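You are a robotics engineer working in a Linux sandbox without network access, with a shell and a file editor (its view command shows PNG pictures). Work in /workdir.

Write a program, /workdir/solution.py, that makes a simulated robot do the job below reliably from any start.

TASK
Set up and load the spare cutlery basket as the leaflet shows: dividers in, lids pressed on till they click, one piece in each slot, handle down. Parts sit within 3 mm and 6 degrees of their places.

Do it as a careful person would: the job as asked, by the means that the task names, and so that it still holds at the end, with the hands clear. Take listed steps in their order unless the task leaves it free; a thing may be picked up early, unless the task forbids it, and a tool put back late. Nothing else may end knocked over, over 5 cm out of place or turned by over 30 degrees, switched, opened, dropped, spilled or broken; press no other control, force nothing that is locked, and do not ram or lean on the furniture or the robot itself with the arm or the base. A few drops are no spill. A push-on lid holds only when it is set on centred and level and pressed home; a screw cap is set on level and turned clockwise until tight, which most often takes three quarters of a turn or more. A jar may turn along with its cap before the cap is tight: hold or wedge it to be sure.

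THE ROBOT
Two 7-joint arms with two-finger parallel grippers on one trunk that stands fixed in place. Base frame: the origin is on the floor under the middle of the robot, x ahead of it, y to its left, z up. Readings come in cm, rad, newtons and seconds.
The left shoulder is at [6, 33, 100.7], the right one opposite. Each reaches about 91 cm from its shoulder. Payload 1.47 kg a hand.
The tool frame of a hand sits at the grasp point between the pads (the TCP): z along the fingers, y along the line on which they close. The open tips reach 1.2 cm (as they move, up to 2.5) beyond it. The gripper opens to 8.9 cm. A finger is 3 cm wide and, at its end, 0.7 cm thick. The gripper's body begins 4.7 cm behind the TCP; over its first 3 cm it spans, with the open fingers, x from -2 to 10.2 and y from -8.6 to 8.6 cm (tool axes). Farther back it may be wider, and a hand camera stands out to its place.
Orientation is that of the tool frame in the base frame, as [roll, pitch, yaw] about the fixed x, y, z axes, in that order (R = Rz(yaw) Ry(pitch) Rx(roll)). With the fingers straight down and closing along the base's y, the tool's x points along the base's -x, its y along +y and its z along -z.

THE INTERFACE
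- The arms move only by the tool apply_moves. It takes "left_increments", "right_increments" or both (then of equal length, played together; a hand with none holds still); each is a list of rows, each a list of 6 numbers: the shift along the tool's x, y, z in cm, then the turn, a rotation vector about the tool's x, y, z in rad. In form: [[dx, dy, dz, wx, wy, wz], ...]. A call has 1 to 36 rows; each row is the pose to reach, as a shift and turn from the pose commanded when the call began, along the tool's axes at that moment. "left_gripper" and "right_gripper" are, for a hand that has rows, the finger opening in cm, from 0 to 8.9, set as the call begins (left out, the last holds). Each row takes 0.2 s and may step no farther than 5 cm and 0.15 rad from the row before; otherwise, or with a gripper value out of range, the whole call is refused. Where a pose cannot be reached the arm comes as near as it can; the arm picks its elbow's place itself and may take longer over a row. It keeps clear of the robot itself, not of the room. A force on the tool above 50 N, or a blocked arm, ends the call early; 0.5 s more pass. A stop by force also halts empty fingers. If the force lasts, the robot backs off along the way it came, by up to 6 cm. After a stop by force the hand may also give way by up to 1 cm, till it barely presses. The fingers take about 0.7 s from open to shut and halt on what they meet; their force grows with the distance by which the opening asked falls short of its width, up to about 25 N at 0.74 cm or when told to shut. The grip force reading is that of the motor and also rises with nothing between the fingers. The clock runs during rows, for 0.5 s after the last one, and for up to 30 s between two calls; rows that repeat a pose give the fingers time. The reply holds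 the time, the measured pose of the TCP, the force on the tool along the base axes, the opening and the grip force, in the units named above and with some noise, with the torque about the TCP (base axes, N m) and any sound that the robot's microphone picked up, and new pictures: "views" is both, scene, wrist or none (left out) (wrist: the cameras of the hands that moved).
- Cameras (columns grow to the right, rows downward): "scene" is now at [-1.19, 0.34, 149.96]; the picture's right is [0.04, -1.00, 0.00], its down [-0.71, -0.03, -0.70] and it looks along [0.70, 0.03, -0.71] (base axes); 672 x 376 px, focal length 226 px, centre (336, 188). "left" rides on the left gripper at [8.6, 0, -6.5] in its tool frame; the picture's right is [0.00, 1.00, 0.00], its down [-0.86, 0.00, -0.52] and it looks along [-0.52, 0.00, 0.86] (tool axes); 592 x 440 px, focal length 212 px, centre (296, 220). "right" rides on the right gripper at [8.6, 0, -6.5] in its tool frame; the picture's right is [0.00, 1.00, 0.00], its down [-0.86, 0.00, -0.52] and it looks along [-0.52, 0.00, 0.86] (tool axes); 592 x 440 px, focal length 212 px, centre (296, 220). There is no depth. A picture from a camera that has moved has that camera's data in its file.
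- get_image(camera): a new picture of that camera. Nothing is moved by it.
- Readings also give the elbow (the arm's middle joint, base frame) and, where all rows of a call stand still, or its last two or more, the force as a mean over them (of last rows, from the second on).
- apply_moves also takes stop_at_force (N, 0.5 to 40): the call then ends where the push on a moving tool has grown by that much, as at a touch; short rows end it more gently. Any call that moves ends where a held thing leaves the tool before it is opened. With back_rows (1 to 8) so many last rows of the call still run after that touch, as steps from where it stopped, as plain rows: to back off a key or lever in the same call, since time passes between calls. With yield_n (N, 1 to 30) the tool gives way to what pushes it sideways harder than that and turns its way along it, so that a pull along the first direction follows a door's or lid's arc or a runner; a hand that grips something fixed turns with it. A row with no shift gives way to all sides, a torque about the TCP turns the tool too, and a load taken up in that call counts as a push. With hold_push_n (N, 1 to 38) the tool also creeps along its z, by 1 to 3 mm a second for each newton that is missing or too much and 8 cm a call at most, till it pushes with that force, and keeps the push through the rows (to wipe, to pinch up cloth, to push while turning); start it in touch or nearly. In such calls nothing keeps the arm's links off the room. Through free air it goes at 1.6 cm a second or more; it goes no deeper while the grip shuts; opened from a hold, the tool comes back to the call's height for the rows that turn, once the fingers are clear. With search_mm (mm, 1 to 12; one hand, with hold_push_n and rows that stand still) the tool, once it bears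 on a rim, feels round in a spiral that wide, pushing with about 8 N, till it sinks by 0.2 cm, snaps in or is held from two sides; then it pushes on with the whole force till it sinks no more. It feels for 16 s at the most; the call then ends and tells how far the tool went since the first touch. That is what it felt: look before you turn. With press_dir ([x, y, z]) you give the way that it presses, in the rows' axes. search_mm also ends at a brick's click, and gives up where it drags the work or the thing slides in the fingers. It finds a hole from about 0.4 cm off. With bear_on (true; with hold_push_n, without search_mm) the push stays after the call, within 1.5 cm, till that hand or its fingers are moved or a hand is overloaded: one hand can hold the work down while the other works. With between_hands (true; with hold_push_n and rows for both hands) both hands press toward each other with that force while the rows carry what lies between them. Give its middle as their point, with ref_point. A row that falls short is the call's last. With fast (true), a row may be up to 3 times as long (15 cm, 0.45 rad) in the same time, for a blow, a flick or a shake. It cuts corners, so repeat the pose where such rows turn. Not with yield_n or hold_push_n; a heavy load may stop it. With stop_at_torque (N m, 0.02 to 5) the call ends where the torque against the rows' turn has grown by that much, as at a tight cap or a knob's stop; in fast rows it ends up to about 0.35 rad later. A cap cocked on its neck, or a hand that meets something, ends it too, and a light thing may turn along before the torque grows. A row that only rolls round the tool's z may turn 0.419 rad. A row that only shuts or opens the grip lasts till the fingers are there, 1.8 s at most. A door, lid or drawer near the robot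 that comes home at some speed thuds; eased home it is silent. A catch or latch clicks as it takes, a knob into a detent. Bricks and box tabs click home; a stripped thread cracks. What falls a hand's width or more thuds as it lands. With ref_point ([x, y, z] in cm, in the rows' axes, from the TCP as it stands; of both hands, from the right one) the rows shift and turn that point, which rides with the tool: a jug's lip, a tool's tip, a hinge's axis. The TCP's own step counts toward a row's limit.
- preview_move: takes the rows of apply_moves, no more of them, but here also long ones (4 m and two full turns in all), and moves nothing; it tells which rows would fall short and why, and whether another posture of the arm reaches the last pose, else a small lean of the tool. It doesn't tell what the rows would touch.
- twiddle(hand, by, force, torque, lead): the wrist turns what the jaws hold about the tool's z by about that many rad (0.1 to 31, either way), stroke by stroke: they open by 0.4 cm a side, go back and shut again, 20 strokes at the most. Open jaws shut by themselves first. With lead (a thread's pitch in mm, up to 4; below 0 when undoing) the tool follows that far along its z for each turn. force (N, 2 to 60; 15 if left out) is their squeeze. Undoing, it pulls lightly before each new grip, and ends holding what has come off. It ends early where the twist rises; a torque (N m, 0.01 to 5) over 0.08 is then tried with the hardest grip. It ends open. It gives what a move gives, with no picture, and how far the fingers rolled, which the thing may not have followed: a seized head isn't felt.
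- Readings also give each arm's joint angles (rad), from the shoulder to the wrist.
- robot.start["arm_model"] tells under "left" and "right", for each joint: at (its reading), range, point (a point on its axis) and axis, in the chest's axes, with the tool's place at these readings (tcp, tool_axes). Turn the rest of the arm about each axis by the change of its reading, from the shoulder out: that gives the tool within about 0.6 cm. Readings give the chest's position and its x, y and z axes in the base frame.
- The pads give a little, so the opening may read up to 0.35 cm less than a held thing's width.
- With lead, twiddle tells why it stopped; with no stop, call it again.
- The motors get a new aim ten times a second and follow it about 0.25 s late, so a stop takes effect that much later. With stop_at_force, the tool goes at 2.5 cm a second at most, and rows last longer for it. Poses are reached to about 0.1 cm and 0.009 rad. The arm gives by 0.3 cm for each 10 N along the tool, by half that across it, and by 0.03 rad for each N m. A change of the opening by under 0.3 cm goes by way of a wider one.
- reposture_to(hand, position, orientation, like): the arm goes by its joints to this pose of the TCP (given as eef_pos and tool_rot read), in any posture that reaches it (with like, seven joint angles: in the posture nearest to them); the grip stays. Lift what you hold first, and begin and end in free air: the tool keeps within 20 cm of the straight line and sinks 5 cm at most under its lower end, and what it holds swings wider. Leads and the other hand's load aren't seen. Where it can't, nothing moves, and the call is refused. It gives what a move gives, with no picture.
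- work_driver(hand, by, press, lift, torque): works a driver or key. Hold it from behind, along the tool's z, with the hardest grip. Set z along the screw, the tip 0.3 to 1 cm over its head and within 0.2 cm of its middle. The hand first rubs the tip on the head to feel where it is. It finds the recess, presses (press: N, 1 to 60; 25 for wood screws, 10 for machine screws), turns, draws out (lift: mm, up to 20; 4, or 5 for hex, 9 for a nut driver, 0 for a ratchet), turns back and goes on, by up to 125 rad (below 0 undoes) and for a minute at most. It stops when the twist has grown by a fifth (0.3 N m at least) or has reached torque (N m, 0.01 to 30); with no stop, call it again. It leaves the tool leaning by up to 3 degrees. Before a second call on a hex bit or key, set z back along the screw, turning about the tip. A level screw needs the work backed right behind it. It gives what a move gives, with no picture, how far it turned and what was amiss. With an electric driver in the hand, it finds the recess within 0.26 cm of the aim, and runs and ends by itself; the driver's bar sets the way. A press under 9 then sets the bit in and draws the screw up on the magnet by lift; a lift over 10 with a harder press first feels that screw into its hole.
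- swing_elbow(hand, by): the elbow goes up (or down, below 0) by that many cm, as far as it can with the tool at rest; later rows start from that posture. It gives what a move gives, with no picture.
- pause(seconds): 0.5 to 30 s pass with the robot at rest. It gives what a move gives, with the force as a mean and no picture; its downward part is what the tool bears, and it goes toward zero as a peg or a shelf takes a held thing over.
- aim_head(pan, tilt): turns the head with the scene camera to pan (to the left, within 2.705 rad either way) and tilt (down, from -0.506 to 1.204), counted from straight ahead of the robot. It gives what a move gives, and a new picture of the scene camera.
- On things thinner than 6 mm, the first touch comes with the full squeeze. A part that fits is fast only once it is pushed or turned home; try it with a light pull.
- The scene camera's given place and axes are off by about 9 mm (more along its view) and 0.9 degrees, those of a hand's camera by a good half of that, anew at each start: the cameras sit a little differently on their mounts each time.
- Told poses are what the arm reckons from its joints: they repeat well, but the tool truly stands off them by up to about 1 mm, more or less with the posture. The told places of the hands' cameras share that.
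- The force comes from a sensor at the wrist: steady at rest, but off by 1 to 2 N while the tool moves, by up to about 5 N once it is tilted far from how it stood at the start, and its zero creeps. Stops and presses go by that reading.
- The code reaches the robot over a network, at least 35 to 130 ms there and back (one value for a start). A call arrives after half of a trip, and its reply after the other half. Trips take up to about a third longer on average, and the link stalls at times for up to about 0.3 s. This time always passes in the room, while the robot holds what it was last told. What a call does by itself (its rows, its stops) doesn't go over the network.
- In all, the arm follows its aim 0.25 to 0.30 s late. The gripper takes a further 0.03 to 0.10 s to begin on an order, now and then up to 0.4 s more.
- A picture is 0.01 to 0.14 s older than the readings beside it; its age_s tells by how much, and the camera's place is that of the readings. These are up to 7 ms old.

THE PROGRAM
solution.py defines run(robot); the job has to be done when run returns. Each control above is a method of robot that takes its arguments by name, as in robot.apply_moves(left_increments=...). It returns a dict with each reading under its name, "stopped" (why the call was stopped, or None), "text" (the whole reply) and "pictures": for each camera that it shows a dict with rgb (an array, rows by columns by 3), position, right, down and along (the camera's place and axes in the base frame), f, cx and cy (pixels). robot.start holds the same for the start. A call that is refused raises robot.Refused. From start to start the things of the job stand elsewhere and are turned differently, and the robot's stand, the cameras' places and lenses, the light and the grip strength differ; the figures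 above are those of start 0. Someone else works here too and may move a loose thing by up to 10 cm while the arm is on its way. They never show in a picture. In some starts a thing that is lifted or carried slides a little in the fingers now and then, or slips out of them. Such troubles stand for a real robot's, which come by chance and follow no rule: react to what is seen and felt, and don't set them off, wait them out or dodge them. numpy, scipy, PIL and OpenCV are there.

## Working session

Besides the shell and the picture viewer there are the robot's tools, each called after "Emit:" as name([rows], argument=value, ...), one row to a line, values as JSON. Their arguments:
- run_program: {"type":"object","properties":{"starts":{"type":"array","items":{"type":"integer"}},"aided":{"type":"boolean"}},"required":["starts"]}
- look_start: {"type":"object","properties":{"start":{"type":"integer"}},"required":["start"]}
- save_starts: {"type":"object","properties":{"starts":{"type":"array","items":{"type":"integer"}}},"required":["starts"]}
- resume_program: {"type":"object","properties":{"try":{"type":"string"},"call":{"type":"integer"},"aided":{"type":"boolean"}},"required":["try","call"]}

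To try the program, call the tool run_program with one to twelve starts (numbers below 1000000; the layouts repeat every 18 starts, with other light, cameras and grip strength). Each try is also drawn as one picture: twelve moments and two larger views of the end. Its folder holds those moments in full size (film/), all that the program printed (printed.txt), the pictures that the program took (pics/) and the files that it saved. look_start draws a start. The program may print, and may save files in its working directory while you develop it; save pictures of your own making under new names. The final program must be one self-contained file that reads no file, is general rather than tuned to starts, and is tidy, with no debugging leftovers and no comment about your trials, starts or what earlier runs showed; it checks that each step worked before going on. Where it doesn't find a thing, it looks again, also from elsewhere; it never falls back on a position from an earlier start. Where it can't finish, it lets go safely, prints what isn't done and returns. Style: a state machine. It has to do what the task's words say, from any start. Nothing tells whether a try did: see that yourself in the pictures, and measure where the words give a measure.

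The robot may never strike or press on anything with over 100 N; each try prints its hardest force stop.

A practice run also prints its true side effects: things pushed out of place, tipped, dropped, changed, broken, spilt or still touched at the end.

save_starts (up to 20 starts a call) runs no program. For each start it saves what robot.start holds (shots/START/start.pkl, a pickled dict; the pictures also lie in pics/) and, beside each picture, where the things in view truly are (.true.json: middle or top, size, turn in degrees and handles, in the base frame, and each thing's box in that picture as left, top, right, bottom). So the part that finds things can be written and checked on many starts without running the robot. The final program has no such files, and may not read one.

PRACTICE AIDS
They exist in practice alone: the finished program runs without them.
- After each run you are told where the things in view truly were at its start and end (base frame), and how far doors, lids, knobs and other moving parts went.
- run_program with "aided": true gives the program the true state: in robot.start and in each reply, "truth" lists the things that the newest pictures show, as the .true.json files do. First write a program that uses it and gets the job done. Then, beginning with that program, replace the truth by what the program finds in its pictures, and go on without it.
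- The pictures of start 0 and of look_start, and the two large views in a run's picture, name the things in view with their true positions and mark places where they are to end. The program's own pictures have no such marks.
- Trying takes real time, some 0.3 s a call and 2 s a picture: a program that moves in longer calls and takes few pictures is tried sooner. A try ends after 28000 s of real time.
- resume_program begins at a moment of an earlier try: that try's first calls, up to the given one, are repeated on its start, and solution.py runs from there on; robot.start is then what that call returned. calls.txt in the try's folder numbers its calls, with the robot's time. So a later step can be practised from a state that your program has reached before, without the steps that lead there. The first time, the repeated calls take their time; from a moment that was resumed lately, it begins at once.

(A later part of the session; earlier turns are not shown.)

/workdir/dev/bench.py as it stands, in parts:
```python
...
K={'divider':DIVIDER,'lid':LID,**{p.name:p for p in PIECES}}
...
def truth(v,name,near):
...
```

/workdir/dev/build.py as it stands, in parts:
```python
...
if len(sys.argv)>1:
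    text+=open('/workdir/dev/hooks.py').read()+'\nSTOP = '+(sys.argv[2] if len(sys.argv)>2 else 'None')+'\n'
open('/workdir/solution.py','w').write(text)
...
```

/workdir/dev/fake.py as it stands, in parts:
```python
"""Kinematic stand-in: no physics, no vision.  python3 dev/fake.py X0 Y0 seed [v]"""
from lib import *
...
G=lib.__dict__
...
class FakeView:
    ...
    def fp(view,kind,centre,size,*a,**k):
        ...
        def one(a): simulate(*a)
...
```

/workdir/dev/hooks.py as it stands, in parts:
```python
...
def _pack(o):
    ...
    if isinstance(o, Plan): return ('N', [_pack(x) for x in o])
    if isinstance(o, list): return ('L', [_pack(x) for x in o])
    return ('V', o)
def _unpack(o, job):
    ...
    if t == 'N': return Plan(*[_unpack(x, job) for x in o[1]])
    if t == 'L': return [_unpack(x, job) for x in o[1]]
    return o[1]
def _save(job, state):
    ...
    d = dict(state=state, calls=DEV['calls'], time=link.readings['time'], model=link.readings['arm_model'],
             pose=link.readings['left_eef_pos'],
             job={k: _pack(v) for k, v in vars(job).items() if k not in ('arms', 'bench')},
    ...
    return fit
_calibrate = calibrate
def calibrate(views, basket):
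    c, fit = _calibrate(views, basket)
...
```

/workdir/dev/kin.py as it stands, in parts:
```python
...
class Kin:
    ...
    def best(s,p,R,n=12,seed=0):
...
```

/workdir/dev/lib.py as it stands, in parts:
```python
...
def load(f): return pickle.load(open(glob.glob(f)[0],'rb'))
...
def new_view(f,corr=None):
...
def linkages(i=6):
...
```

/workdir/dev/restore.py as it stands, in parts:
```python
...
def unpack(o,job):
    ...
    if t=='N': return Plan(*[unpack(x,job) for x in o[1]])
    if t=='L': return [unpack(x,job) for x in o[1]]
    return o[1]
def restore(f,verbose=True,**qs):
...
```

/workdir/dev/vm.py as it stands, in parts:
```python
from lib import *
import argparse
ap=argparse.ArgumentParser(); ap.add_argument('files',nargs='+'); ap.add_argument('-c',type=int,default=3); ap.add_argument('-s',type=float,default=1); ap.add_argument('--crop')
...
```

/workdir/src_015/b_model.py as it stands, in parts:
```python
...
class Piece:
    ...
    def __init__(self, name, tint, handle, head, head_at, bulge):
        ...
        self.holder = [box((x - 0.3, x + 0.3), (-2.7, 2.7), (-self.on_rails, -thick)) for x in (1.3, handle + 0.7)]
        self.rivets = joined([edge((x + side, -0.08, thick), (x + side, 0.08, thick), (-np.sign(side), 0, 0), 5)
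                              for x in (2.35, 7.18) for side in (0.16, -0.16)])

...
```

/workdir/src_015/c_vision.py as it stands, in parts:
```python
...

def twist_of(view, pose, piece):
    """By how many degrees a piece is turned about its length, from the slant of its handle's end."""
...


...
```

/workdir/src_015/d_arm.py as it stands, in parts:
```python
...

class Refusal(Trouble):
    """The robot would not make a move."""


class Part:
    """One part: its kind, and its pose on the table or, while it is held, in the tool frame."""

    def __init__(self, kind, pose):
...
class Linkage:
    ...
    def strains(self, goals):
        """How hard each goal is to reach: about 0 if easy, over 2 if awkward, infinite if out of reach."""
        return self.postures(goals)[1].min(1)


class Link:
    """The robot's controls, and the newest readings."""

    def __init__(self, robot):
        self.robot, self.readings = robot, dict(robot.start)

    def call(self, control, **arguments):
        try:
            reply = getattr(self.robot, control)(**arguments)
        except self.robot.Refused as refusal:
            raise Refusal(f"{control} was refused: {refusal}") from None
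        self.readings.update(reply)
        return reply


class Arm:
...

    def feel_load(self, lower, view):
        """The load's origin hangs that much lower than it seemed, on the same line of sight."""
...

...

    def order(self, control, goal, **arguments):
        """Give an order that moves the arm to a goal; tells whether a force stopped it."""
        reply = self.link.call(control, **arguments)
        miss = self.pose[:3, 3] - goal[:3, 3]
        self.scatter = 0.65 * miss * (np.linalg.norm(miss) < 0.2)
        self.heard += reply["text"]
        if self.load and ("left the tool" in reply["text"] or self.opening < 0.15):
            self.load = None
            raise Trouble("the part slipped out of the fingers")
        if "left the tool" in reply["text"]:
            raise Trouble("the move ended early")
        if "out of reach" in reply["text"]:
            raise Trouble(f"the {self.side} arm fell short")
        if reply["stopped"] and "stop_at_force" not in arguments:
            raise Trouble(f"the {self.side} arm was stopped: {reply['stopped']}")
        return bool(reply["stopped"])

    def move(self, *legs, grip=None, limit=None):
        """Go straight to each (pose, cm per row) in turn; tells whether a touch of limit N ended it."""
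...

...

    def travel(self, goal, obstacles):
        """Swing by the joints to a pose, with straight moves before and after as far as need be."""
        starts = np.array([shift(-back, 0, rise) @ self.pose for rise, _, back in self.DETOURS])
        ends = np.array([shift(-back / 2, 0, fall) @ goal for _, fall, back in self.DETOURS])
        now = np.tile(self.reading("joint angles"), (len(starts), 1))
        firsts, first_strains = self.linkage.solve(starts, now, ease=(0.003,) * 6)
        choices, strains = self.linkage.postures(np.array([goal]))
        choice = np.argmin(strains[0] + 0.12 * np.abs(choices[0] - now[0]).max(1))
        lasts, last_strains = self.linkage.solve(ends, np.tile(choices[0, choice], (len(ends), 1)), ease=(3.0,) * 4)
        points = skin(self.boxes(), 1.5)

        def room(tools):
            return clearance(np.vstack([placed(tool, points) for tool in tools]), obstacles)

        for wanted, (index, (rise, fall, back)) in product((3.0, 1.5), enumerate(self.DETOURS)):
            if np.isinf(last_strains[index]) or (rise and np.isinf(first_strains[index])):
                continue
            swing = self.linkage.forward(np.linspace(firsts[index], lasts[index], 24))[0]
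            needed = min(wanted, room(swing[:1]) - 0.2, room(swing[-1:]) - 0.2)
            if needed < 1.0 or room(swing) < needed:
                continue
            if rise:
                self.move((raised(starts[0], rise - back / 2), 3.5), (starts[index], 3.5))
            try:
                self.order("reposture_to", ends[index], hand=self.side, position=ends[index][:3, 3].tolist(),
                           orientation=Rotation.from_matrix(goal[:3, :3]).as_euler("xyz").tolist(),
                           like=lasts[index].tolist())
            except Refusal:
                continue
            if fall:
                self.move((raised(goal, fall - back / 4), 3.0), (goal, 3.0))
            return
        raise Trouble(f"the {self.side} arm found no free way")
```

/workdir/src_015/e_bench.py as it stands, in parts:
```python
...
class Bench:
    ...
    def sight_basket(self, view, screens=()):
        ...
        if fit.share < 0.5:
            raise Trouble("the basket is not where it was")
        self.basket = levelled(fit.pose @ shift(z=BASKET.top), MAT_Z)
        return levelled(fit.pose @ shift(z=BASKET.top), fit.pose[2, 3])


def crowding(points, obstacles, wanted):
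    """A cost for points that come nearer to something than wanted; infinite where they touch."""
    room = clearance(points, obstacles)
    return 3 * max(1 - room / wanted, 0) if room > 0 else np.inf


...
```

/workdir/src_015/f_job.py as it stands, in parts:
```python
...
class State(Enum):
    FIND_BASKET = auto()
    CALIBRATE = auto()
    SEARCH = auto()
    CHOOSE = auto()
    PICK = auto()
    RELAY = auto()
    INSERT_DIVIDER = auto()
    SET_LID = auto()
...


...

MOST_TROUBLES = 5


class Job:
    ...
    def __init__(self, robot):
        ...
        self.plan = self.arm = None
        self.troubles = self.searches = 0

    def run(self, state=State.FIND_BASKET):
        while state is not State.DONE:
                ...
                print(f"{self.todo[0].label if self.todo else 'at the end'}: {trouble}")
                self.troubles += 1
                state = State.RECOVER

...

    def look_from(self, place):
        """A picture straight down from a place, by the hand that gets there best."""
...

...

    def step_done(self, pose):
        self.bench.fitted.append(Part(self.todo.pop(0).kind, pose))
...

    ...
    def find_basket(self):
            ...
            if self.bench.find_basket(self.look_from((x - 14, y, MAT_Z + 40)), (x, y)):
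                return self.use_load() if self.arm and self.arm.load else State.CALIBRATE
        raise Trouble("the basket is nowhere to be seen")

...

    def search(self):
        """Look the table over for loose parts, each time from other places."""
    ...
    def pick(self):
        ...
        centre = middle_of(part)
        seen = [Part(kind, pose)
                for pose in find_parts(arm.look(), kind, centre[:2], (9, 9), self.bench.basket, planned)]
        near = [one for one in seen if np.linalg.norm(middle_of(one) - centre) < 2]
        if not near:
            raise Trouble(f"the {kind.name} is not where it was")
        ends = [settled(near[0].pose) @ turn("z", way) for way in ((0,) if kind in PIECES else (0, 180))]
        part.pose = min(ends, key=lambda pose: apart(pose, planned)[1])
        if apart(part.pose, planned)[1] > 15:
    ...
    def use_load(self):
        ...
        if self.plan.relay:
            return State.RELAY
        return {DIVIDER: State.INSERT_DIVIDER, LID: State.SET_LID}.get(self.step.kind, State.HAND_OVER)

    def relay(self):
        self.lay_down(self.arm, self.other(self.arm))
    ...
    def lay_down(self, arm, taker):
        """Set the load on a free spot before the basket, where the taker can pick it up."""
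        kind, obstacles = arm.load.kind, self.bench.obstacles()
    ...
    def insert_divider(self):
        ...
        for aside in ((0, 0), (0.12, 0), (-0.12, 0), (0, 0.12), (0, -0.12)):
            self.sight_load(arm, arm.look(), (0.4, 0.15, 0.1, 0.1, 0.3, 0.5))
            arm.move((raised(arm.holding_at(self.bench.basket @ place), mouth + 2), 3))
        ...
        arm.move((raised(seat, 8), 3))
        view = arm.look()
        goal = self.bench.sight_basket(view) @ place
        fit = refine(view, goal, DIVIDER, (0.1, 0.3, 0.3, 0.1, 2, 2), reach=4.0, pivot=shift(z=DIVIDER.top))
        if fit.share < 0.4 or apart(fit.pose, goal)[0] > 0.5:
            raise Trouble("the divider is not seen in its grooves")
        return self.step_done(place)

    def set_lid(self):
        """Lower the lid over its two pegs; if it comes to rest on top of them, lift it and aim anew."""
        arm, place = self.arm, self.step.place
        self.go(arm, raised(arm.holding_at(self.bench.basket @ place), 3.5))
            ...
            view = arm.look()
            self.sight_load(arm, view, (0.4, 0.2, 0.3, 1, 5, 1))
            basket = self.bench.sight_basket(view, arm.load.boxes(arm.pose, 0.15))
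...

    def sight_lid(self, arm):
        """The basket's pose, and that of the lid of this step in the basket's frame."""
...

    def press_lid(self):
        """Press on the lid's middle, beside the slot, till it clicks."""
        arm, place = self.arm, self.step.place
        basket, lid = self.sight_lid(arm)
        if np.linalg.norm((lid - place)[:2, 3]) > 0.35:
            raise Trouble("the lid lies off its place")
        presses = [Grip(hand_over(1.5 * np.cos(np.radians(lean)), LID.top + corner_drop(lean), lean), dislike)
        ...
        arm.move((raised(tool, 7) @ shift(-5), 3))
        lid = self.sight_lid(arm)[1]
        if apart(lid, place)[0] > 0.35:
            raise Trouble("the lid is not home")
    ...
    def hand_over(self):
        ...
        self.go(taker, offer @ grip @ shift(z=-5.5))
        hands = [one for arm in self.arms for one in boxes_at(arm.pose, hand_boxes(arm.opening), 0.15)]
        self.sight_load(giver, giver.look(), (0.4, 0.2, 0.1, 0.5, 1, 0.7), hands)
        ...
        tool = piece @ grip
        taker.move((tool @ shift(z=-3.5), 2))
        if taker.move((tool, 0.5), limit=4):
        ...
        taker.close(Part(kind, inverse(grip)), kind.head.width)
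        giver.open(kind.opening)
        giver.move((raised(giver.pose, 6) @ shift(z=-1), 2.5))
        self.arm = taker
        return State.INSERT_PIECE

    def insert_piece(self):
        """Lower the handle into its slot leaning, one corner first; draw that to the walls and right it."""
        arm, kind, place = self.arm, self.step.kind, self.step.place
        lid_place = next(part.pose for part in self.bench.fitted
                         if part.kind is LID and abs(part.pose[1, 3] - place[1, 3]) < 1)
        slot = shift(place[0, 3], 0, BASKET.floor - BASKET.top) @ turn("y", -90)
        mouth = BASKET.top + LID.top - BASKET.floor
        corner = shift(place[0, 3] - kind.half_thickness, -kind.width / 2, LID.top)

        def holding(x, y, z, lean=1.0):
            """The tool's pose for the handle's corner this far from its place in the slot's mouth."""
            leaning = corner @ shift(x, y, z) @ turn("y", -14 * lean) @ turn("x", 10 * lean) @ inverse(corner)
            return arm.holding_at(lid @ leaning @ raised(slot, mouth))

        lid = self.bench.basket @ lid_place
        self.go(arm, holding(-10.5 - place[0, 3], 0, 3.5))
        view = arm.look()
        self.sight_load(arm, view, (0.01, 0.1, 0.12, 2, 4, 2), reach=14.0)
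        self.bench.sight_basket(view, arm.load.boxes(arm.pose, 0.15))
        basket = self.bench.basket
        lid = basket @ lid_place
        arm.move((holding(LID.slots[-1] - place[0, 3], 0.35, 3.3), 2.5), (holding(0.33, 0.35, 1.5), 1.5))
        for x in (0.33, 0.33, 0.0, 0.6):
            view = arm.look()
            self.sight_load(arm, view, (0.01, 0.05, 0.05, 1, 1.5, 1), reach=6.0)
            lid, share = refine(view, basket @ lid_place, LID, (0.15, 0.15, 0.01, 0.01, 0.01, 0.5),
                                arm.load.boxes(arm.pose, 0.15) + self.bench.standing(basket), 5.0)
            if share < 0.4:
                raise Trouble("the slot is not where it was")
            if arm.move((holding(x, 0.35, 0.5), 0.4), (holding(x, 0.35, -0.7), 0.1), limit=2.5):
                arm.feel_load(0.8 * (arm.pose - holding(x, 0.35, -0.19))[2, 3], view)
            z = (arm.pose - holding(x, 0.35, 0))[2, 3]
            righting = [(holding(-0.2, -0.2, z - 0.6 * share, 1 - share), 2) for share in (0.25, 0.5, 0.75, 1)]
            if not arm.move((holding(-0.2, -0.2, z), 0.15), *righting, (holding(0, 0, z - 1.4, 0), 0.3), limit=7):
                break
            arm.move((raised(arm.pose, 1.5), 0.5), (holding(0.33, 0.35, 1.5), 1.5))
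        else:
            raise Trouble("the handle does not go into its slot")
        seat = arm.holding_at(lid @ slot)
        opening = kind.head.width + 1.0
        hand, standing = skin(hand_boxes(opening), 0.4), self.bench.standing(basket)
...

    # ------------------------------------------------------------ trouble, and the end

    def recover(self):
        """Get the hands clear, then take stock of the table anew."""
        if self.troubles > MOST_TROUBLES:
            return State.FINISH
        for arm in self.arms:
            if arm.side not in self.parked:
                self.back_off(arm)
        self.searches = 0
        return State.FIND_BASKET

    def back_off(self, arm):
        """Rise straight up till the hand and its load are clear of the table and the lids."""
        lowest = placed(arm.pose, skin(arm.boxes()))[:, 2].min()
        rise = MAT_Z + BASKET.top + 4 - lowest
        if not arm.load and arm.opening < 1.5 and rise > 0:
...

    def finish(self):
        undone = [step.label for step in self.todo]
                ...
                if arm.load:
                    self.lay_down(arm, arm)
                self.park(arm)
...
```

```bash
cd /workdir; python3 - <<'EOF'
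import re
def sub(path, old, new, count=1):
    s=open(path).read()
    assert s.count(old)>=1, (path, old)
    assert count!=1 or s.count(old)==1, (path, old, s.count(old))
    open(path,'w').write(s.replace(old,new))
def between(path, start, end, new):
    s=open(path).read()
    i=s.index(start); j=s.index(end,i) if end else len(s)
    open(path,'w').write(s[:i]+new+s[j:])

B='src/b_model.py'
sub(B,'''        self.rivets = joined([edge((x + side, -0.08, thick), (x + side, 0.08, thick), (-np.sign(side), 0, 0), 5)''',
      '''        self.rivets = joined([edge((x + side, -0.08, 0.35), (x + side, 0.08, 0.35), (-np.sign(side), 0, 0), 5)''')

D='src/d_arm.py'
sub(D,'''class Refusal(Trouble):
    """The robot would not make a move."""
''','''class Refusal(Trouble):
    """The robot would not or could not make a move."""


class Displaced(Trouble):
    """The basket is not where it was."""
''')
between(D,'''    def order(self''','''    def move(self''','''    def order(self, control, goal, **arguments):
        """Give an order that moves the arm to a goal; tells whether a touch ended it."""
        moving = apart(self.pose, goal)[0] > 0.3
        reply = self.link.call(control, **arguments)
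        miss = self.pose[:3, 3] - goal[:3, 3]
        self.scatter = 0.65 * miss * (np.linalg.norm(miss) < 0.2)
        self.heard += reply["text"]
        lost = "left the tool" in reply["text"]
        if self.load and (self.opening < 0.15 or lost and f"({self.side} hand)" in reply["text"]):
            self.load = None
            raise Trouble("the part slipped out of the fingers")
        if "out of reach" in reply["text"]:
            raise Refusal(f"the {self.side} arm fell short")
        if moving and (lost or reply["stopped"] and "stop_at_force" not in arguments):
            raise Trouble(f"the {self.side} arm was stopped: {reply['stopped']}")
        return bool(reply["stopped"])

''')
between(D,'''    def travel(self''',None,'''    def travel(self, goal, obstacles):
        """Swing by the joints to a pose, in shorter swings if the robot will not make a long one."""
        try:
            self.follow(*self.route(goal, obstacles, (1, 3)))
        except Refusal:
            self.follow(*self.route(goal, obstacles, (3,)))

    def follow(self, before, swings, after):
        if before:
            self.move(*[(pose, 3.5) for pose in before])
        for pose, angles in swings:
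            self.order("reposture_to", pose, hand=self.side, position=pose[:3, 3].tolist(), like=angles.tolist(),
                       orientation=Rotation.from_matrix(pose[:3, :3]).as_euler("xyz").tolist())
        if after:
            self.move(*[(pose, 3.0) for pose in after])

    def route(self, goal, obstacles, counts):
        """A free way to a pose: straight moves as far as need be, one of counts swings, and straight moves."""
        starts = np.array([shift(-back, 0, rise) @ self.pose for rise, _, back in self.DETOURS])
        ends = np.array([shift(-back / 2, 0, fall) @ goal for _, fall, back in self.DETOURS])
        now = np.tile(self.reading("joint angles"), (len(starts), 1))
        firsts, first_strains = self.linkage.solve(starts, now, ease=(0.003,) * 6)
        choices, strains = self.linkage.postures(np.array([goal]))
        choice = np.argmin(strains[0] + 0.12 * np.abs(choices[0] - now[0]).max(1))
        lasts, last_strains = self.linkage.solve(ends, np.tile(choices[0, choice], (len(ends), 1)), ease=(3.0,) * 4)
        points = skin(self.boxes(), 1.5)

        def room(tools):
            return clearance(np.vstack([placed(tool, points) for tool in tools]), obstacles)

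        rooms = [min(room([start]), room([end])) - 0.2 for start, end in zip(starts, ends)]
        for wanted, count, (index, (rise, fall, back)) in product((3.0, 1.5), counts, enumerate(self.DETOURS)):
            if np.isinf(last_strains[index]) or (rise and np.isinf(first_strains[index])) or rooms[index] < 1.0:
                continue
            swings, way = self.linkage.swings(firsts[index], lasts[index], count)
            if swings and room(way) >= min(wanted, rooms[index]):
                return ([raised(starts[0], rise - back / 2), starts[index]] if rise else [],
                        swings[:-1] + [(ends[index], lasts[index])],
                        [raised(goal, fall - back / 4), goal] if fall else [])
        raise Trouble(f"the {self.side} arm found no free way")


''')
sub(D,'''        return self.postures(goals)[1].min(1)
''','''        return self.postures(goals)[1].min(1)

    def swings(self, first, last, count):
        """That many swings from one posture to another, each ending on the straight line between them.

        Gives each one's last pose and angles, and the tool's way; nothing if the tool would stray far.
        """
        angles = np.linspace(first, last, count + 1)
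        poses = self.forward(angles)[0]
        poses[:, :3, 3] = np.linspace(poses[0, :3, 3], poses[-1, :3, 3], count + 1)
        angles, strains = self.solve(poses, angles, ease=(0.003,) * 6)
        ways = [self.forward(np.linspace(*pair, 24 // count + 1))[0] for pair in zip(angles, angles[1:])]
        for places in (way[:, :3, 3] for way in ways):
            astray = np.linalg.norm(places - np.linspace(places[0], places[-1], len(places)), axis=1).max()
            if astray > 16 or places[:, 2].min() < places[[0, -1], 2].min() - 4 or np.isinf(strains[1:]).any():
                return [], []
        return list(zip(poses[1:], angles[1:])), np.concatenate(ways)
''')

E='src/e_bench.py'
sub(E,'''raise Trouble("the basket is not where it was")''','''raise Displaced("the basket is not where it was")''')

F='src/f_job.py'
sub(F,'''    CALIBRATE = auto()
''','''    CALIBRATE = auto()
    INSPECT = auto()
''')
sub(F,'''    RELAY = auto()
''','''    LAY_DOWN = auto()
''')
sub(F,'''        self.troubles = self.searches = 0

    def run''','''        self.troubles, self.searches = [], 0

    def run''')
sub(F,'''                self.troubles += 1
''','''                self.troubles.append(trouble)
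''')
sub(F,'''        self.troubles = self.searches = 0
        return State.CHOOSE''','''        self.troubles, self.searches = [], 0
        return State.CHOOSE''')
between(F,'''    def look_from(self''','''    def step_done''','''    def look_from(self, place, lean=31):
        """A picture from a place, straight down unless the hand leans more, by the hand that gets there best."""
        arms = [arm for arm in self.arms if arm.load] or self.arms
        options = [(arm, camera_at(place, way, lean)) for arm in arms for way in (0, -35 * arm.sign)]
        costs = [arm.linkage.strains(np.array([tool]))[0] + 0.02 * abs(place[1] - 33 * arm.sign)
                 + 0.01 * abs(heading(tool)) for arm, tool in options]
        arm, tool = cheapest(options, costs, "look there")
        if not arm.load:
            arm.open(0.0)
        self.go(arm, tool)
        return arm.look()

    def lid_place(self):
        """Where the lid of this step's bay lies on the basket."""
        return next(part.pose for part in self.bench.fitted
                    if part.kind is LID and abs(part.pose[1, 3] - self.step.place[1, 3]) < 1)

    def seen_in_place(self, view):
        """Whether a picture shows this step's divider in its grooves, or its piece in its slot."""
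        kind, goal = self.step.kind, self.bench.sight_basket(view) @ self.step.place
        if kind is DIVIDER:
            fit = refine(view, goal, kind, (0.1, 0.3, 0.3, 0.1, 2, 2), reach=4.0, pivot=shift(z=kind.top))
            return fit.share > 0.4 and apart(fit.pose, goal)[0] < 0.5
        face = [(MOUTH + x, y, kind.half_thickness) for x in (0.5, 0.75, 1.0) for y in (-0.3, 0, 0.3)]
        return np.median(view.tint_at(kind.tint, placed(goal, face))) > 8

''')
sub(F,'''MOST_TROUBLES = 5
''','''# How far the mouth of a slot lies above the basket's floor.
MOUTH = BASKET.top + LID.top - BASKET.floor
MOST_TROUBLES = 6
''')
sub(F,'''                return self.use_load() if self.arm and self.arm.load else State.CALIBRATE
''','''                if self.arm:
                    return self.use_load() if self.arm.load else State.INSPECT
                return State.CALIBRATE
''')
sub(F,'''    def search(self):''','''    def inspect(self):
        """After trouble, see whether this step's part has come to its place all the same."""
        kind, place = self.step.kind, self.step.place
        view = self.look_from(placed(self.bench.basket, (place[0, 3] - 20, place[1, 3], 27)), lean=55)
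        if kind is not LID:
            return self.step_done(place) if self.seen_in_place(view) else State.SEARCH
        basket, lid, share = self.bench.sight_lid(view, place)
        if share < 0.5 or apart(lid, place)[0] > 1.0:
            return State.SEARCH
        self.go(self.arm, raised(basket @ place @ LID.grips(place)[self.plan.grip].tool, 7))
        return State.PRESS_LID

    def search(self):''')
sub(F,'''        seen = [Part(kind, pose)
                for pose in find_parts(arm.look(), kind, centre[:2], (9, 9), self.bench.basket, planned)]
        near = [one for one in seen if np.linalg.norm(middle_of(one) - centre) < 2]
        if not near:
            raise Trouble(f"the {kind.name} is not where it was")
        ends = [settled(near[0].pose) @ turn("z", way) for way in ((0,) if kind in PIECES else (0, 180))]
''','''        view = arm.look()
        near = [pose for pose in find_parts(view, kind, centre[:2], (9, 9), self.bench.basket, planned)
                if np.linalg.norm(middle_of(Part(kind, pose)) - centre) < 2]
        if not near:
            raise Trouble(f"the {kind.name} is not where it was")
        if kind in PIECES:
            ends = [settled(lying_pose(view, near[0], kind))]
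        else:
            ends = [settled(near[0]) @ turn("z", way) for way in (0, 180)]
''')
sub(F,'''            return State.RELAY
''','''            return State.LAY_DOWN
''')
between(F,'''    def relay(self):''','''        """Set the load on a free spot''','''    def lay_down(self):
        """Put the part down, to be taken by the other hand or anew by the same one."""
        self.set_aside(self.arm, self.other(self.plan.arm) if self.plan.relay else self.plan.arm)
        return State.CHOOSE

    def set_aside(self, arm, taker):
''')
sub(F,'''self.lay_down(arm, arm)''','''self.set_aside(arm, arm)''')
sub(F,'''self.sight_load(arm, arm.look(), (0.4, 0.15''','''arm.sight_load(arm.look(), (0.4, 0.15''')
sub(F,'''self.sight_load(arm, view, (0.4, 0.2, 0.3, 1, 5, 1))''','''arm.sight_load(view, (0.4, 0.2, 0.3, 1, 5, 1))''')
sub(F,'''        view = arm.look()
        goal = self.bench.sight_basket(view) @ place
        fit = refine(view, goal, DIVIDER, (0.1, 0.3, 0.3, 0.1, 2, 2), reach=4.0, pivot=shift(z=DIVIDER.top))
        if fit.share < 0.4 or apart(fit.pose, goal)[0] > 0.5:
''','''        if not self.seen_in_place(arm.look()):
''')
between(F,'''    def sight_lid(self, arm):''','''    def press_lid''','')
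sub(F,'''        basket, lid = self.sight_lid(arm)
        if np.linalg.norm((lid - place)[:2, 3]) > 0.35:
            raise Trouble("the lid lies off its place")''','''        basket, lid, share = self.bench.sight_lid(arm.look(), place)
        if share < 0.5 or np.linalg.norm((lid - place)[:2, 3]) > 0.35:
            raise Trouble("the lid is not seen over its pegs")''')
sub(F,'''        lid = self.sight_lid(arm)[1]
        if apart(lid, place)[0] > 0.35:''','''        _, lid, share = self.bench.sight_lid(arm.look(), place)
        if share < 0.5 or apart(lid, place)[0] > 0.35:''')
between(F,'''        hands = [one for arm in self.arms''','''        taker.move((tool @ shift(z=-3.5)''','''        for _ in range(4):
            hands = [one for arm in self.arms for one in boxes_at(arm.pose, hand_boxes(arm.opening), 0.15)]
            views = giver.look(), taker.look()
            giver.match_load(views, (1.5, 0.6, 24), hands)
            giver.sight_load(views[0], (0.15, 0.2, 0.1, 0.5, 0.5, 0.7), hands, 6.0)
            giver.sight_load(views[1], (0.15, 0.2, 0.1, 0.3, 1.5, 0.3), hands, 10.0, kind.head)
            tool = giver.pose @ giver.load.pose @ grip
            distance, angle = apart(tool, offer @ grip)
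            if distance < 1.0 and angle < 4:
                break
            giver.move((giver.holding_at(offer), 1.5))
        else:
            raise Trouble("the piece does not stay as it is offered")
''')
sub(F,'''        giver.open(kind.opening)
        giver.move((raised(giver.pose, 6) @ shift(z=-1), 2.5))
        self.arm = taker
''','''        self.arm = taker
        giver.open(kind.opening)
        giver.move((raised(giver.pose, 6) @ shift(z=-1), 2.5))
''')
between(F,'''    def insert_piece(self):''','''    # ------------------------------------------------------------ trouble''','''    def insert_piece(self):
        """Lower the handle into its slot leaning, one corner first; draw that to the walls and right it."""
        arm, kind, along = self.arm, self.step.kind, self.step.place[0, 3]
        slot = shift(along, 0, BASKET.floor - BASKET.top) @ turn("y", -90)
        corner = shift(along - kind.half_thickness, -kind.width / 2, LID.top)

        def holding(x, y, z, lean=1.0):
            """The tool's pose for the handle's corner this far from its place in the slot's mouth."""
            leaning = corner @ shift(x, y, z) @ turn("y", -14 * lean) @ turn("x", 10 * lean) @ inverse(corner)
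            return arm.holding_at(lid @ leaning @ raised(slot, MOUTH))

        lid = self.bench.basket @ self.lid_place()
        self.go(arm, holding(-10.5 - along, 0, 3.5))
        view = arm.look()
        arm.sight_hanging(view)
        self.bench.sight_basket(view, arm.load.boxes(arm.pose, 0.15))
        basket = self.bench.basket
        lid = basket @ self.lid_place()
        arm.move((holding(LID.slots[-1] - along, 0.35, 3.3), 2.5), (holding(0.33, 0.35, 1.8), 1.5))
        for x in (0.33, 0.33, 0.33, 0.0, 0.6):
            view = arm.look()
            arm.sight_hanging(view)
            lid, share = refine(view, basket @ self.lid_place(), LID, (0.15, 0.15, 0.01, 0.01, 0.01, 0.5),
                                arm.load.boxes(arm.pose, 0.15) + self.bench.standing(basket), 5.0)
            if share < 0.4:
                raise Displaced("the slot is not where it was")
            distance, angle = apart(arm.pose, holding(0.33, 0.35, 1.8))
            if distance < 1.2 and angle < 4:
                if arm.move((holding(x, 0.35, 0.7), 0.4), (holding(x, 0.35, -1.0), 0.1), limit=2.5):
                    arm.feel_load(0.8 * (arm.pose - holding(x, 0.35, -0.19))[2, 3], view)
                z = (arm.pose - holding(x, 0.35, 0))[2, 3]
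                righting = [(holding(-0.2, -0.2, z - 0.6 * part, 1 - part), 2) for part in (0.25, 0.5, 0.75, 1)]
                if not arm.move((holding(-0.2, -0.2, z), 0.15), *righting, (holding(0, 0, z - 1.4, 0), 0.3), limit=7):
                    break
                arm.move((raised(arm.pose, 2), 0.5))
            arm.move((holding(0.33, 0.35, 1.8), 1.5))
        else:
            raise Trouble("the handle does not go into its slot")
        seat, opening = arm.holding_at(lid @ slot), kind.head.width + 1.0
        hand, standing = skin(hand_boxes(opening), 0.4), self.bench.standing(basket)
        height = next((height for height in np.arange(0.2, 4, 0.25)
                       if clearance(placed(raised(seat, height), hand), standing) > 0.4), 4.0)
        arm.move((raised(seat, height), 0.5), limit=5)
        if arm.pose[2, 3] > seat[2, 3] + height + 2:
            raise Trouble("the handle sticks in its slot")
        arm.open(opening)
        arm.move((arm.pose @ shift(z=-4), 2), (raised(arm.pose @ shift(z=-6), 2), 2.5))
        if not self.seen_in_place(arm.look()):
            raise Trouble("the piece is not seen in its slot")
        return self.step_done(self.lid_place() @ slot)

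''')
between(F,'''    def recover(self):''','''    def finish''','''    def recover(self):
        """Get the hands clear; then put down what is held, or take stock of the table anew."""
        if len(self.troubles) > MOST_TROUBLES:
            return State.FINISH
        for arm in sorted(self.arms, key=lambda arm: bool(arm.load)):
            if arm.side not in self.parked:
                arm.back_off()
        self.searches = 0
        held = self.arm and self.arm.load
        if held and held.kind is not DIVIDER and not isinstance(self.troubles[-1], Displaced):
            return State.LAY_DOWN
        return State.FIND_BASKET

''')

sub(D,'''    def feel_load(self''','''    def pads(self):
        """The place between the pads, in the load's frame: there it slides and tilts most easily."""
        return shift(*placed(inverse(self.load.pose), (0, 0, 1.5)))

    def sight_load(self, view, spread, screens=(), reach=10.0, shape=None):
        """Measure how the load, or that shape of it, sits in the fingers."""
        kind = self.load.kind
        fit = refine(view, self.pose @ self.load.pose, shape or kind, spread, screens, reach, self.pads())
        if fit.share < 0.35:
            raise Trouble(f"the {kind.name} does not sit in the fingers as it should")
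        self.load.pose = inverse(self.pose) @ fit.pose

    def match_load(self, views, spans, screens=(), head=True):
        """Find how far a piece has slid and tilted in the fingers."""
        pose = match_piece(views, self.pose @ self.load.pose, self.load.kind, self.pads(), spans, screens, head)
        self.load.pose = inverse(self.pose) @ pose

    def sight_hanging(self, view):
        """Measure how a piece hangs from its head.  A small twist is hard to tell, so little of it is believed."""
        self.match_load([view], (1.2, 0, 14), head=False)
        self.sight_load(view, (0.03, 0.1, 0.05, 0.01, 1, 2), reach=6.0)
        twist = twist_of(view, self.pose @ self.load.pose, self.load.kind)
        self.load.pose = self.load.pose @ turn("x", np.clip(twist ** 3 / (twist ** 2 + 9), -12, 12))

    def feel_load(self''')
sub(D,'''    def travel(self''','''    def back_off(self):
        """Let go of anything but the load, and rise till the hand and the load are well above the lids."""
        self.move(grip=0.0 if self.load else min(self.opening + 1.2, 8.8))
        lowest = placed(self.pose, skin(self.boxes()))[:, 2].min()
        rise = MAT_Z + BASKET.top + (4 if self.load else 9) - lowest
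        if rise > 0:
            self.move((raised(self.pose, rise), 2))

    def travel(self''')
sub(E,'''        return levelled(fit.pose @ shift(z=BASKET.top), fit.pose[2, 3])
''','''        return levelled(fit.pose @ shift(z=BASKET.top), fit.pose[2, 3])

    def sight_lid(self, view, place):
        """The basket's pose, that of a lid near this place in the basket's frame, and the share seen of it."""
        basket = self.sight_basket(view, boxes_at(self.basket @ place, LID.boxes, 0.2))
        fit = refine(view, basket @ place, LID, (0.4, 0.4, 0.4, 3, 3, 3))
        return basket, inverse(basket) @ fit.pose, fit.share
''')
C='src/c_vision.py'
sub(C,'''def twist_of(''','''def lying_pose(view, pose, piece):
    """A piece's pose from close above: it may lie on its rails, on the mat or the table, or askew between them."""
    middle = shift(piece.handle / 2)
    pose = match_piece([view], pose, piece, middle, (1.4, 2.2, 12))
    return refine(view, pose, piece, (0.1, 0.3, 0.1, 1, 0.5, 1), reach=4.0, pivot=middle).pose


def twist_of(''')
H='dev/hooks.py'
sub(H,"pose=link.readings['left_eef_pos'],","pose=link.readings['left_eef_pos'], readings={k: v for k, v in link.readings.items() if k not in ('pictures', 'truth')},")
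sub(H,"    if isinstance(o, list):","    if isinstance(o, Trouble): return ('T', type(o).__name__, str(o))\n    if isinstance(o, list):")
sub(H,"    if t == 'L':","    if t == 'T': return globals()[o[1]](o[2])\n    if t == 'L':")
sub(H,"_calibrate = calibrate\n","""_match = match_piece
def match_piece(views, pose, piece, pivot, *a, **k):
    out = _match(views, pose, piece, pivot, *a, **k); d = step_between(pose @ pivot, out @ pivot)
    print('     match moved', d[:3], np.degrees(d[3:])); return out
_twist = twist_of
def twist_of(*a):
    t = _twist(*a); print('     twist %.1f' % t); return t
_calibrate = calibrate
""")
sub('dev/restore.py',"    if t=='L':","    if t=='T': return G[o[1]](o[2])\n    if t=='L':")
sub('dev/fake.py',"    def fp(","    G['match_piece']=lambda v,pose,*a,**k: pose\n    G['twist_of']=lambda *a: 0.0\n    def fp(")
EOF
cat > tmp/ly.py <<'EOF'
import sys; sys.path.insert(0,'/workdir/dev')
from bench import *
for f in sorted(glob.glob('/workdir/runs/01[5-9]*/v*_pick_*')):
    v=new_view(f); k=K.get(v.d['label'][:-2])
    if k not in PIECES: continue
    guess=v.tool[:2,3]
    poses=find_parts(v,k,guess,(9,9),v.d['basket'],np.eye(4))
    if not poses: print(f,'none'); continue
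    p=min(poses,key=lambda p:abs((inverse(v.tool)@p)[1,3]))
    t0=time.time(); q=lying_pose(v,p,k); t0=time.time()-t0
    out=[]
    for x in (p,q):
        mid=placed(x,(k.length/2,0,0)); t=truth(v,k.name,mid)
        out.append('%5.2f %5.2f %5.2f pitch %4.1f'%(*(np.array(t['centre'])-mid),np.degrees(np.arcsin(x[2,0]))) if t else 'no truth')
    print(f[14:32],k.name[:6],' | '.join(out),t and (t['centre'][2],t['tilt']),'%.1fs'%t0)
EOF
export OMP_NUM_THREADS=1; python3 tmp/ly.py
```

```text
015_start20/v0171_ dinner  0.01  0.05  0.06 pitch -0.7 |  0.07  0.06 -0.37 pitch  2.3 (76.2, 90) 0.4s
015_start20/v0203_ dinner  0.06  0.12 -0.16 pitch  0.3 |  0.06  0.12 -0.16 pitch  0.3 (76.2, 90) 0.3s
015_start20/v0234_ dinner  0.07  0.10 -0.23 pitch -0.3 |  0.07  0.10 -0.23 pitch -0.3 (76.2, 90) 0.4s
015_start20/v0265_ soup s  0.07  0.04 -0.13 pitch -1.0 |  0.08  0.04 -0.22 pitch -0.1 (76.1, 90) 0.4s
015_start20/v0297_ soup s  0.04  0.03 -0.13 pitch -0.8 |  0.03  0.03 -0.24 pitch -0.8 (76.1, 90) 0.4s
015_start20/v0328_ soup s  0.07  0.03 -0.17 pitch -1.1 |  0.08  0.04 -0.26 pitch -0.2 (76.1, 90) 0.4s
015_start20/v0361_ cake f  0.22  0.10 -0.01 pitch  1.6 |  0.22  0.10  0.26 pitch -0.4 (76.2, 90) 0.3s
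015_start20/v0395_ cake f  0.22  0.08 -0.06 pitch  1.5 |  0.23  0.08  0.21 pitch -0.5 (76.2, 90) 0.3s
015_start20/v0425_ cake f  0.07 -0.03 -0.15 pitch  1.7 |  0.07 -0.03  0.11 pitch -0.3 (76.2, 90) 0.3s
015_start20/v0458_ coffee  0.03 -0.05 -0.05 pitch  1.3 |  0.03 -0.05 -0.06 pitch  1.3 (76.2, 90) 0.4s
015_start20/v0491_ coffee  0.01 -0.05  0.12 pitch -0.9 |  0.01 -0.04 -0.13 pitch  1.2 (76.2, 90) 0.3s
015_start20/v0523_ coffee  0.02 -0.02  0.10 pitch -0.4 |  0.01 -0.02 -0.10 pitch  0.7 (76.2, 90) 0.3s
015_start21/v0187_ dinner  0.12  0.00 -0.18 pitch -0.5 |  0.25 -0.01 -0.03 pitch  0.5 (76.2, 90) 0.4s
015_start21/v0219_ dinner  0.13  0.00 -0.17 pitch -0.7 |  0.09 -0.01  0.08 pitch -3.7 (76.2, 90) 0.4s
015_start21/v0250_ dinner  0.12 -0.05 -0.06 pitch -0.8 |  0.10 -0.05  0.02 pitch -3.8 (76.2, 90) 0.3s
015_start21/v0282_ soup s -0.07 -0.02 -0.12 pitch -0.9 | -0.05 -0.02 -0.26 pitch -0.9 (76.1, 90) 0.3s
015_start21/v0317_ soup s -0.09  0.01 -0.14 pitch -0.7 | -0.09  0.01 -0.14 pitch -0.8 (76.1, 90) 0.3s
015_start21/v0349_ soup s  0.14  0.05 -0.33 pitch  2.9 | -0.19  0.03 -0.04 pitch -0.3 (76.1, 90) 0.4s
015_start21/v0380_ cake f  0.06  0.05  0.00 pitch  0.9 |  0.06  0.05  0.00 pitch  0.9 (76.2, 90) 0.3s
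015_start22/v0165_ dinner -0.05  0.29  0.06 pitch -0.6 | -0.02  0.29 -0.24 pitch  1.5 (76.2, 90) 0.3s
015_start22/v0179_ dinner -0.09  0.00 -0.08 pitch -0.4 | -0.08  0.01 -0.06 pitch -0.4 (75.2, 90) 0.4s
015_start22/v0209_ dinner -0.01  0.27  0.00 pitch -0.6 |  0.02  0.27 -0.30 pitch  1.5 (76.2, 90) 0.4s
015_start22/v0224_ dinner -0.13  0.03 -0.28 pitch  0.2 | -0.13  0.04 -0.17 pitch -0.8 (75.2, 90) 0.3s
015_start22/v0256_ dinner -0.01  0.24  0.04 pitch -0.7 |  0.02  0.24 -0.26 pitch  1.3 (76.2, 90) 0.3s
015_start22/v0289_ dinner -0.14  0.63 -0.90 pitch  0.1 | -0.09  0.21 -0.46 pitch -3.0 (75.2, 90) 0.3s
015_start24/v0170_ dinner -0.08 -0.26  0.02 pitch -0.7 | -0.06 -0.26 -0.21 pitch  0.3 (76.2, 90) 0.6s
015_start24/v0191_ dinner -0.24 -0.13  0.23 pitch  0.7 |  0.13 -0.12 -0.24 pitch -2.4 (76.2, 90) 0.4s
```

```bash
cd /workdir; python3 - <<'EOF'
s=open('src/c_vision.py').read()
i=s.index('def lying_pose'); j=s.index('def twist_of')
s=s[:i]+'''def lying_pose(view, pose, piece):
    """A piece's pose from close above; its size tells whether it lies on its rails, the mat or the table."""
    pose, middle = levelled(pose, pose[2, 3]), shift(piece.handle / 2)
    eye = placed(inverse(pose), view.camera[:3, 3])
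    pose = match_piece([view], pose, piece, middle @ turn("x", -np.degrees(eye[1] / eye[2])), (1.4, 2.4, 0))
    return refine(view, pose, piece, (0.1, 0.3, 0.05, 0.01, 0.01, 1), reach=4.0, pivot=middle).pose


'''+s[j:]
open('src/c_vision.py','w').write(s)
EOF
export OMP_NUM_THREADS=1; python3 tmp/ly.py; python3 dev/vm.py runs/015_start22/v0289_pick_l.pkl runs/015_start24/v0191_pick_l.pkl runs/015_start21/v0219_pick_l.pkl -c 3
```

```text
015_start20/v0171_ dinner  0.01  0.05  0.06 pitch -0.7 |  0.05  0.06 -0.25 pitch  0.0 (76.2, 90) 0.1s
015_start20/v0203_ dinner  0.06  0.12 -0.16 pitch  0.3 |  0.05  0.12 -0.12 pitch -0.0 (76.2, 90) 0.1s
015_start20/v0234_ dinner  0.07  0.10 -0.23 pitch -0.3 |  0.07  0.10 -0.28 pitch  0.0 (76.2, 90) 0.1s
015_start20/v0265_ soup s  0.07  0.04 -0.13 pitch -1.0 |  0.08  0.04 -0.29 pitch  0.0 (76.1, 90) 0.1s
015_start20/v0297_ soup s  0.04  0.03 -0.13 pitch -0.8 |  0.05  0.03 -0.26 pitch  0.0 (76.1, 90) 0.1s
015_start20/v0328_ soup s  0.07  0.03 -0.17 pitch -1.1 |  0.08  0.04 -0.35 pitch  0.0 (76.1, 90) 0.1s
015_start20/v0361_ cake f  0.22  0.10 -0.01 pitch  1.6 |  0.22  0.10  0.19 pitch  0.0 (76.2, 90) 0.1s
015_start20/v0395_ cake f  0.22  0.08 -0.06 pitch  1.5 |  0.23  0.08  0.13 pitch  0.0 (76.2, 90) 0.1s
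015_start20/v0425_ cake f  0.07 -0.03 -0.15 pitch  1.7 |  0.07 -0.03  0.07 pitch  0.0 (76.2, 90) 0.2s
015_start20/v0458_ coffee  0.03 -0.05 -0.05 pitch  1.3 |  0.02 -0.05 -0.08 pitch  0.0 (76.2, 90) 0.2s
015_start20/v0491_ coffee  0.01 -0.05  0.12 pitch -0.9 | -0.02 -0.05 -0.16 pitch  0.0 (76.2, 90) 0.2s
015_start20/v0523_ coffee  0.02 -0.02  0.10 pitch -0.4 | -0.02 -0.02 -0.13 pitch  0.0 (76.2, 90) 0.2s
015_start21/v0187_ dinner  0.12  0.00 -0.18 pitch -0.5 |  0.23 -0.01 -0.05 pitch  0.0 (76.2, 90) 0.2s
015_start21/v0219_ dinner  0.13  0.00 -0.17 pitch -0.7 |  0.22 -0.01 -0.09 pitch  0.0 (76.2, 90) 0.2s
015_start21/v0250_ dinner  0.12 -0.05 -0.06 pitch -0.8 |  0.23 -0.07  0.00 pitch  0.0 (76.2, 90) 0.2s
015_start21/v0282_ soup s -0.07 -0.02 -0.12 pitch -0.9 | -0.05 -0.02 -0.25 pitch -0.0 (76.1, 90) 0.2s
015_start21/v0317_ soup s -0.09  0.01 -0.14 pitch -0.7 | -0.08  0.01 -0.26 pitch -0.0 (76.1, 90) 0.1s
015_start21/v0349_ soup s  0.14  0.05 -0.33 pitch  2.9 | -0.16  0.04 -0.25 pitch -0.0 (76.1, 90) 0.2s
015_start21/v0380_ cake f  0.06  0.05  0.00 pitch  0.9 |  0.06  0.05  0.11 pitch  0.0 (76.2, 90) 0.2s
015_start22/v0165_ dinner -0.05  0.29  0.06 pitch -0.6 | -0.02  0.29 -0.22 pitch  0.0 (76.2, 90) 0.1s
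015_start22/v0179_ dinner -0.09  0.00 -0.08 pitch -0.4 | -0.08 -0.03 -0.32 pitch  0.0 (75.2, 90) 0.2s
015_start22/v0209_ dinner -0.01  0.27  0.00 pitch -0.6 |  0.02  0.26 -0.28 pitch  0.0 (76.2, 90) 0.1s
015_start22/v0224_ dinner -0.13  0.03 -0.28 pitch  0.2 | -0.13  0.03 -0.25 pitch -0.0 (75.2, 90) 0.1s
015_start22/v0256_ dinner -0.01  0.24  0.04 pitch -0.7 |  0.01  0.24 -0.26 pitch  0.0 (76.2, 90) 0.2s
015_start22/v0289_ dinner -0.14  0.63 -0.90 pitch  0.1 | -0.10 -0.12 -0.09 pitch -0.0 (75.2, 90) 0.1s
015_start24/v0170_ dinner -0.08 -0.26  0.02 pitch -0.7 | -0.05 -0.26 -0.28 pitch  0.0 (76.2, 90) 0.1s
015_start24/v0191_ dinner -0.24 -0.13  0.23 pitch  0.7 | -0.12 -0.14 -0.05 pitch -0.0 (76.2, 90) 0.2sTraceback (most recent call last):
  File "/workdir/dev/vm.py", line 6, in <module>
    im=Image.fromarray(load(f)['picture']['rgb'])
                       ~~~~^^^
  File "/workdir/dev/lib.py", line 11, in load
    def load(f): return pickle.load(open(glob.glob(f)[0],'rb'))
                                         ~~~~~~~~~~~~^^^
IndexError: list index out of range
```

View /workdir/tmp/a.png

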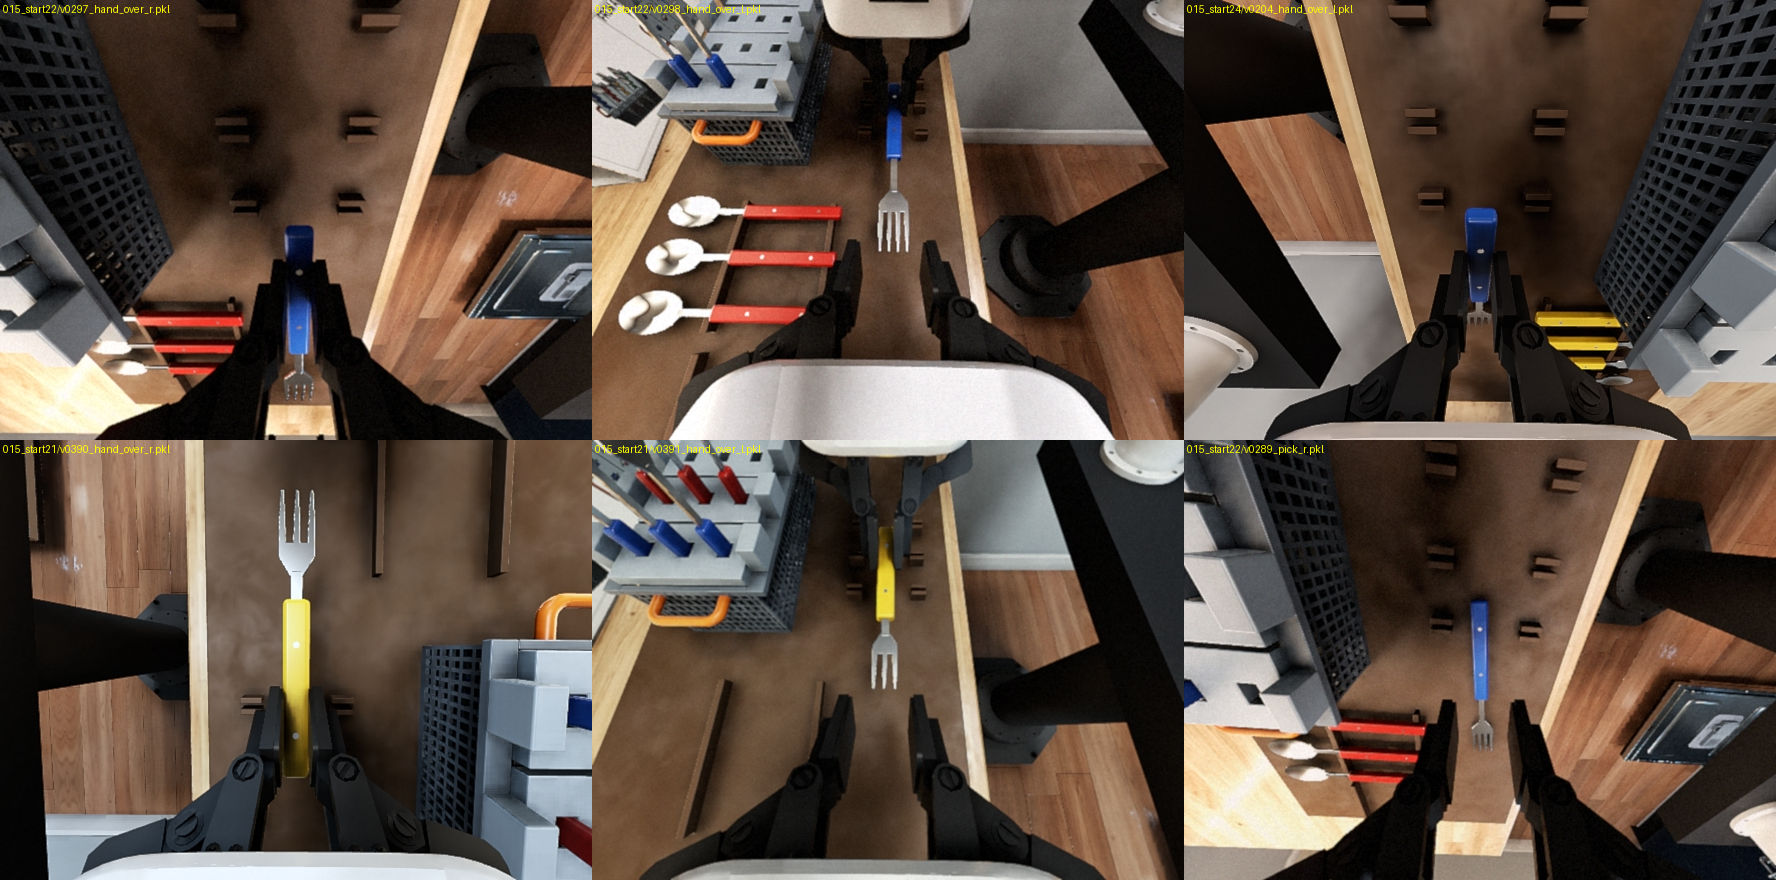

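```bash
cd /workdir; export OMP_NUM_THREADS=1; sed -i "s/    G\['twist_of'\]=lambda \*a: 0.0/    G['twist_of']=lambda *a: 0.0; G['lying_pose']=lambda v,p,k: p/" dev/fake.py; time python3 dev/fake.py 1; cat > tmp/insp.py <<'EOF'
import sys; sys.path.insert(0,'/workdir/dev')
from lib import *
L=linkages()
for X0,Y0 in ((63,-5.5),(63,4.5),(48,4.5),(48,-15.5),(43,-5.5),(43,-.5)):
    B=shift(X0+16.2,Y0-1.95,MAT_Z); out=[]
    for x in (3.25,-3.25):
      for y in (9,-9):
        out.append(min(L[h].strains(np.array([camera_at(placed(B,(x-20,y,27)),w*s,55)]))[0] for h,s in (('left',1),('right',-1)) for w in (0,-35)))
    print(X0,Y0,np.round(out,1))
EOF
python3 tmp/insp.py
```

```text
The basket is set up and loaded.
(63, -5.5, 100) t 1114 calls 504 cpu 105 worst 1.2 r1 r1 r1 l0 r0 r0 r0 l0 l0 l0 l0 l0 l0 r0R l0 r0R l0 r0 r0R l0 r0R l0 r0R l0
The basket is set up and loaded.
(63, 4.5, 101) t 1146 calls 513 cpu 113 worst 0.5 l1 l1 r1 l0 l0 r0 r0 l0R r0 l0R r0 l0R r0 l0R r0 l0 l0 r0 r0 r0 r0R l0 r0 r0
The basket is set up and loaded.
(53, -0.5, 103) t 995 calls 444 cpu 100 worst 0.2 l0 r0 r0 l0 r0 l0 r0 l0 l0 l0 l0 l0 l0 r0 r0 r0 r0 r0 r0
The basket is set up and loaded.
(58, -0.5, 102) t 1032 calls 462 cpu 104 worst 0.4 l0 r0 r0 l0 r0 l0 r0 l0 l0 l0 l0 l0 l0 r0 r0 r0 r0R l0 r0 r0
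The basket is set up and loaded.
(53, -5.5, 104) t 1005 calls 450 cpu 101 worst 1.2 r0 r0 r0 l0 r0 l0 r0 l0 l0 l0 l0 r0 r0 r0 r0 r0 r0 r0 r0
The basket is set up and loaded.
(48, 4.5, 105) t 1013 calls 448 cpu 101 worst 0.2 l0 l0 r0 l0 r0 l0 r0 l0 l0 l0 l0 l0 l0 l0 l0 r0 r0 r0 r0
The basket is set up and loaded.
(48, -10.5, 106) t 1019 calls 465 cpu 84 worst 0.5 r0 r0 r0 r0 r0 l0 r0 l0 l0 l0 r0 r0 r0 r0 r0 r0 r0R l0 r0 r0
The basket is set up and loaded.
(48, -15.5, 107) t 1115 calls 510 cpu 98 worst 1.1 r0 r0 r0 l0 l0 r0 r0 l0 r0 r0 l0 r0 r0 r0 r0 r0 r0R l0 r0R l0 r0R l0
The basket is set up and loaded.
(48, -0.5, 108) t 986 calls 439 cpu 103 worst 0.2 l0 r0 r0 r0 r0 l0 r0 l0 l0 l0 l0 l0 r0 r0 r0 r0 r0 r0 r0
The basket is set up and loaded.
(48, -5.5, 109) t 981 calls 441 cpu 99 worst 0.2 r0 r0 r0 r0 r0 l0 r0 l0 l0 l0 l0 r0 r0 r0 r0 r0 r0 r0 r0
Still running in the background as job /tmp/bash_jobs.1000/638b4c5ed796 (pid 5504).
```

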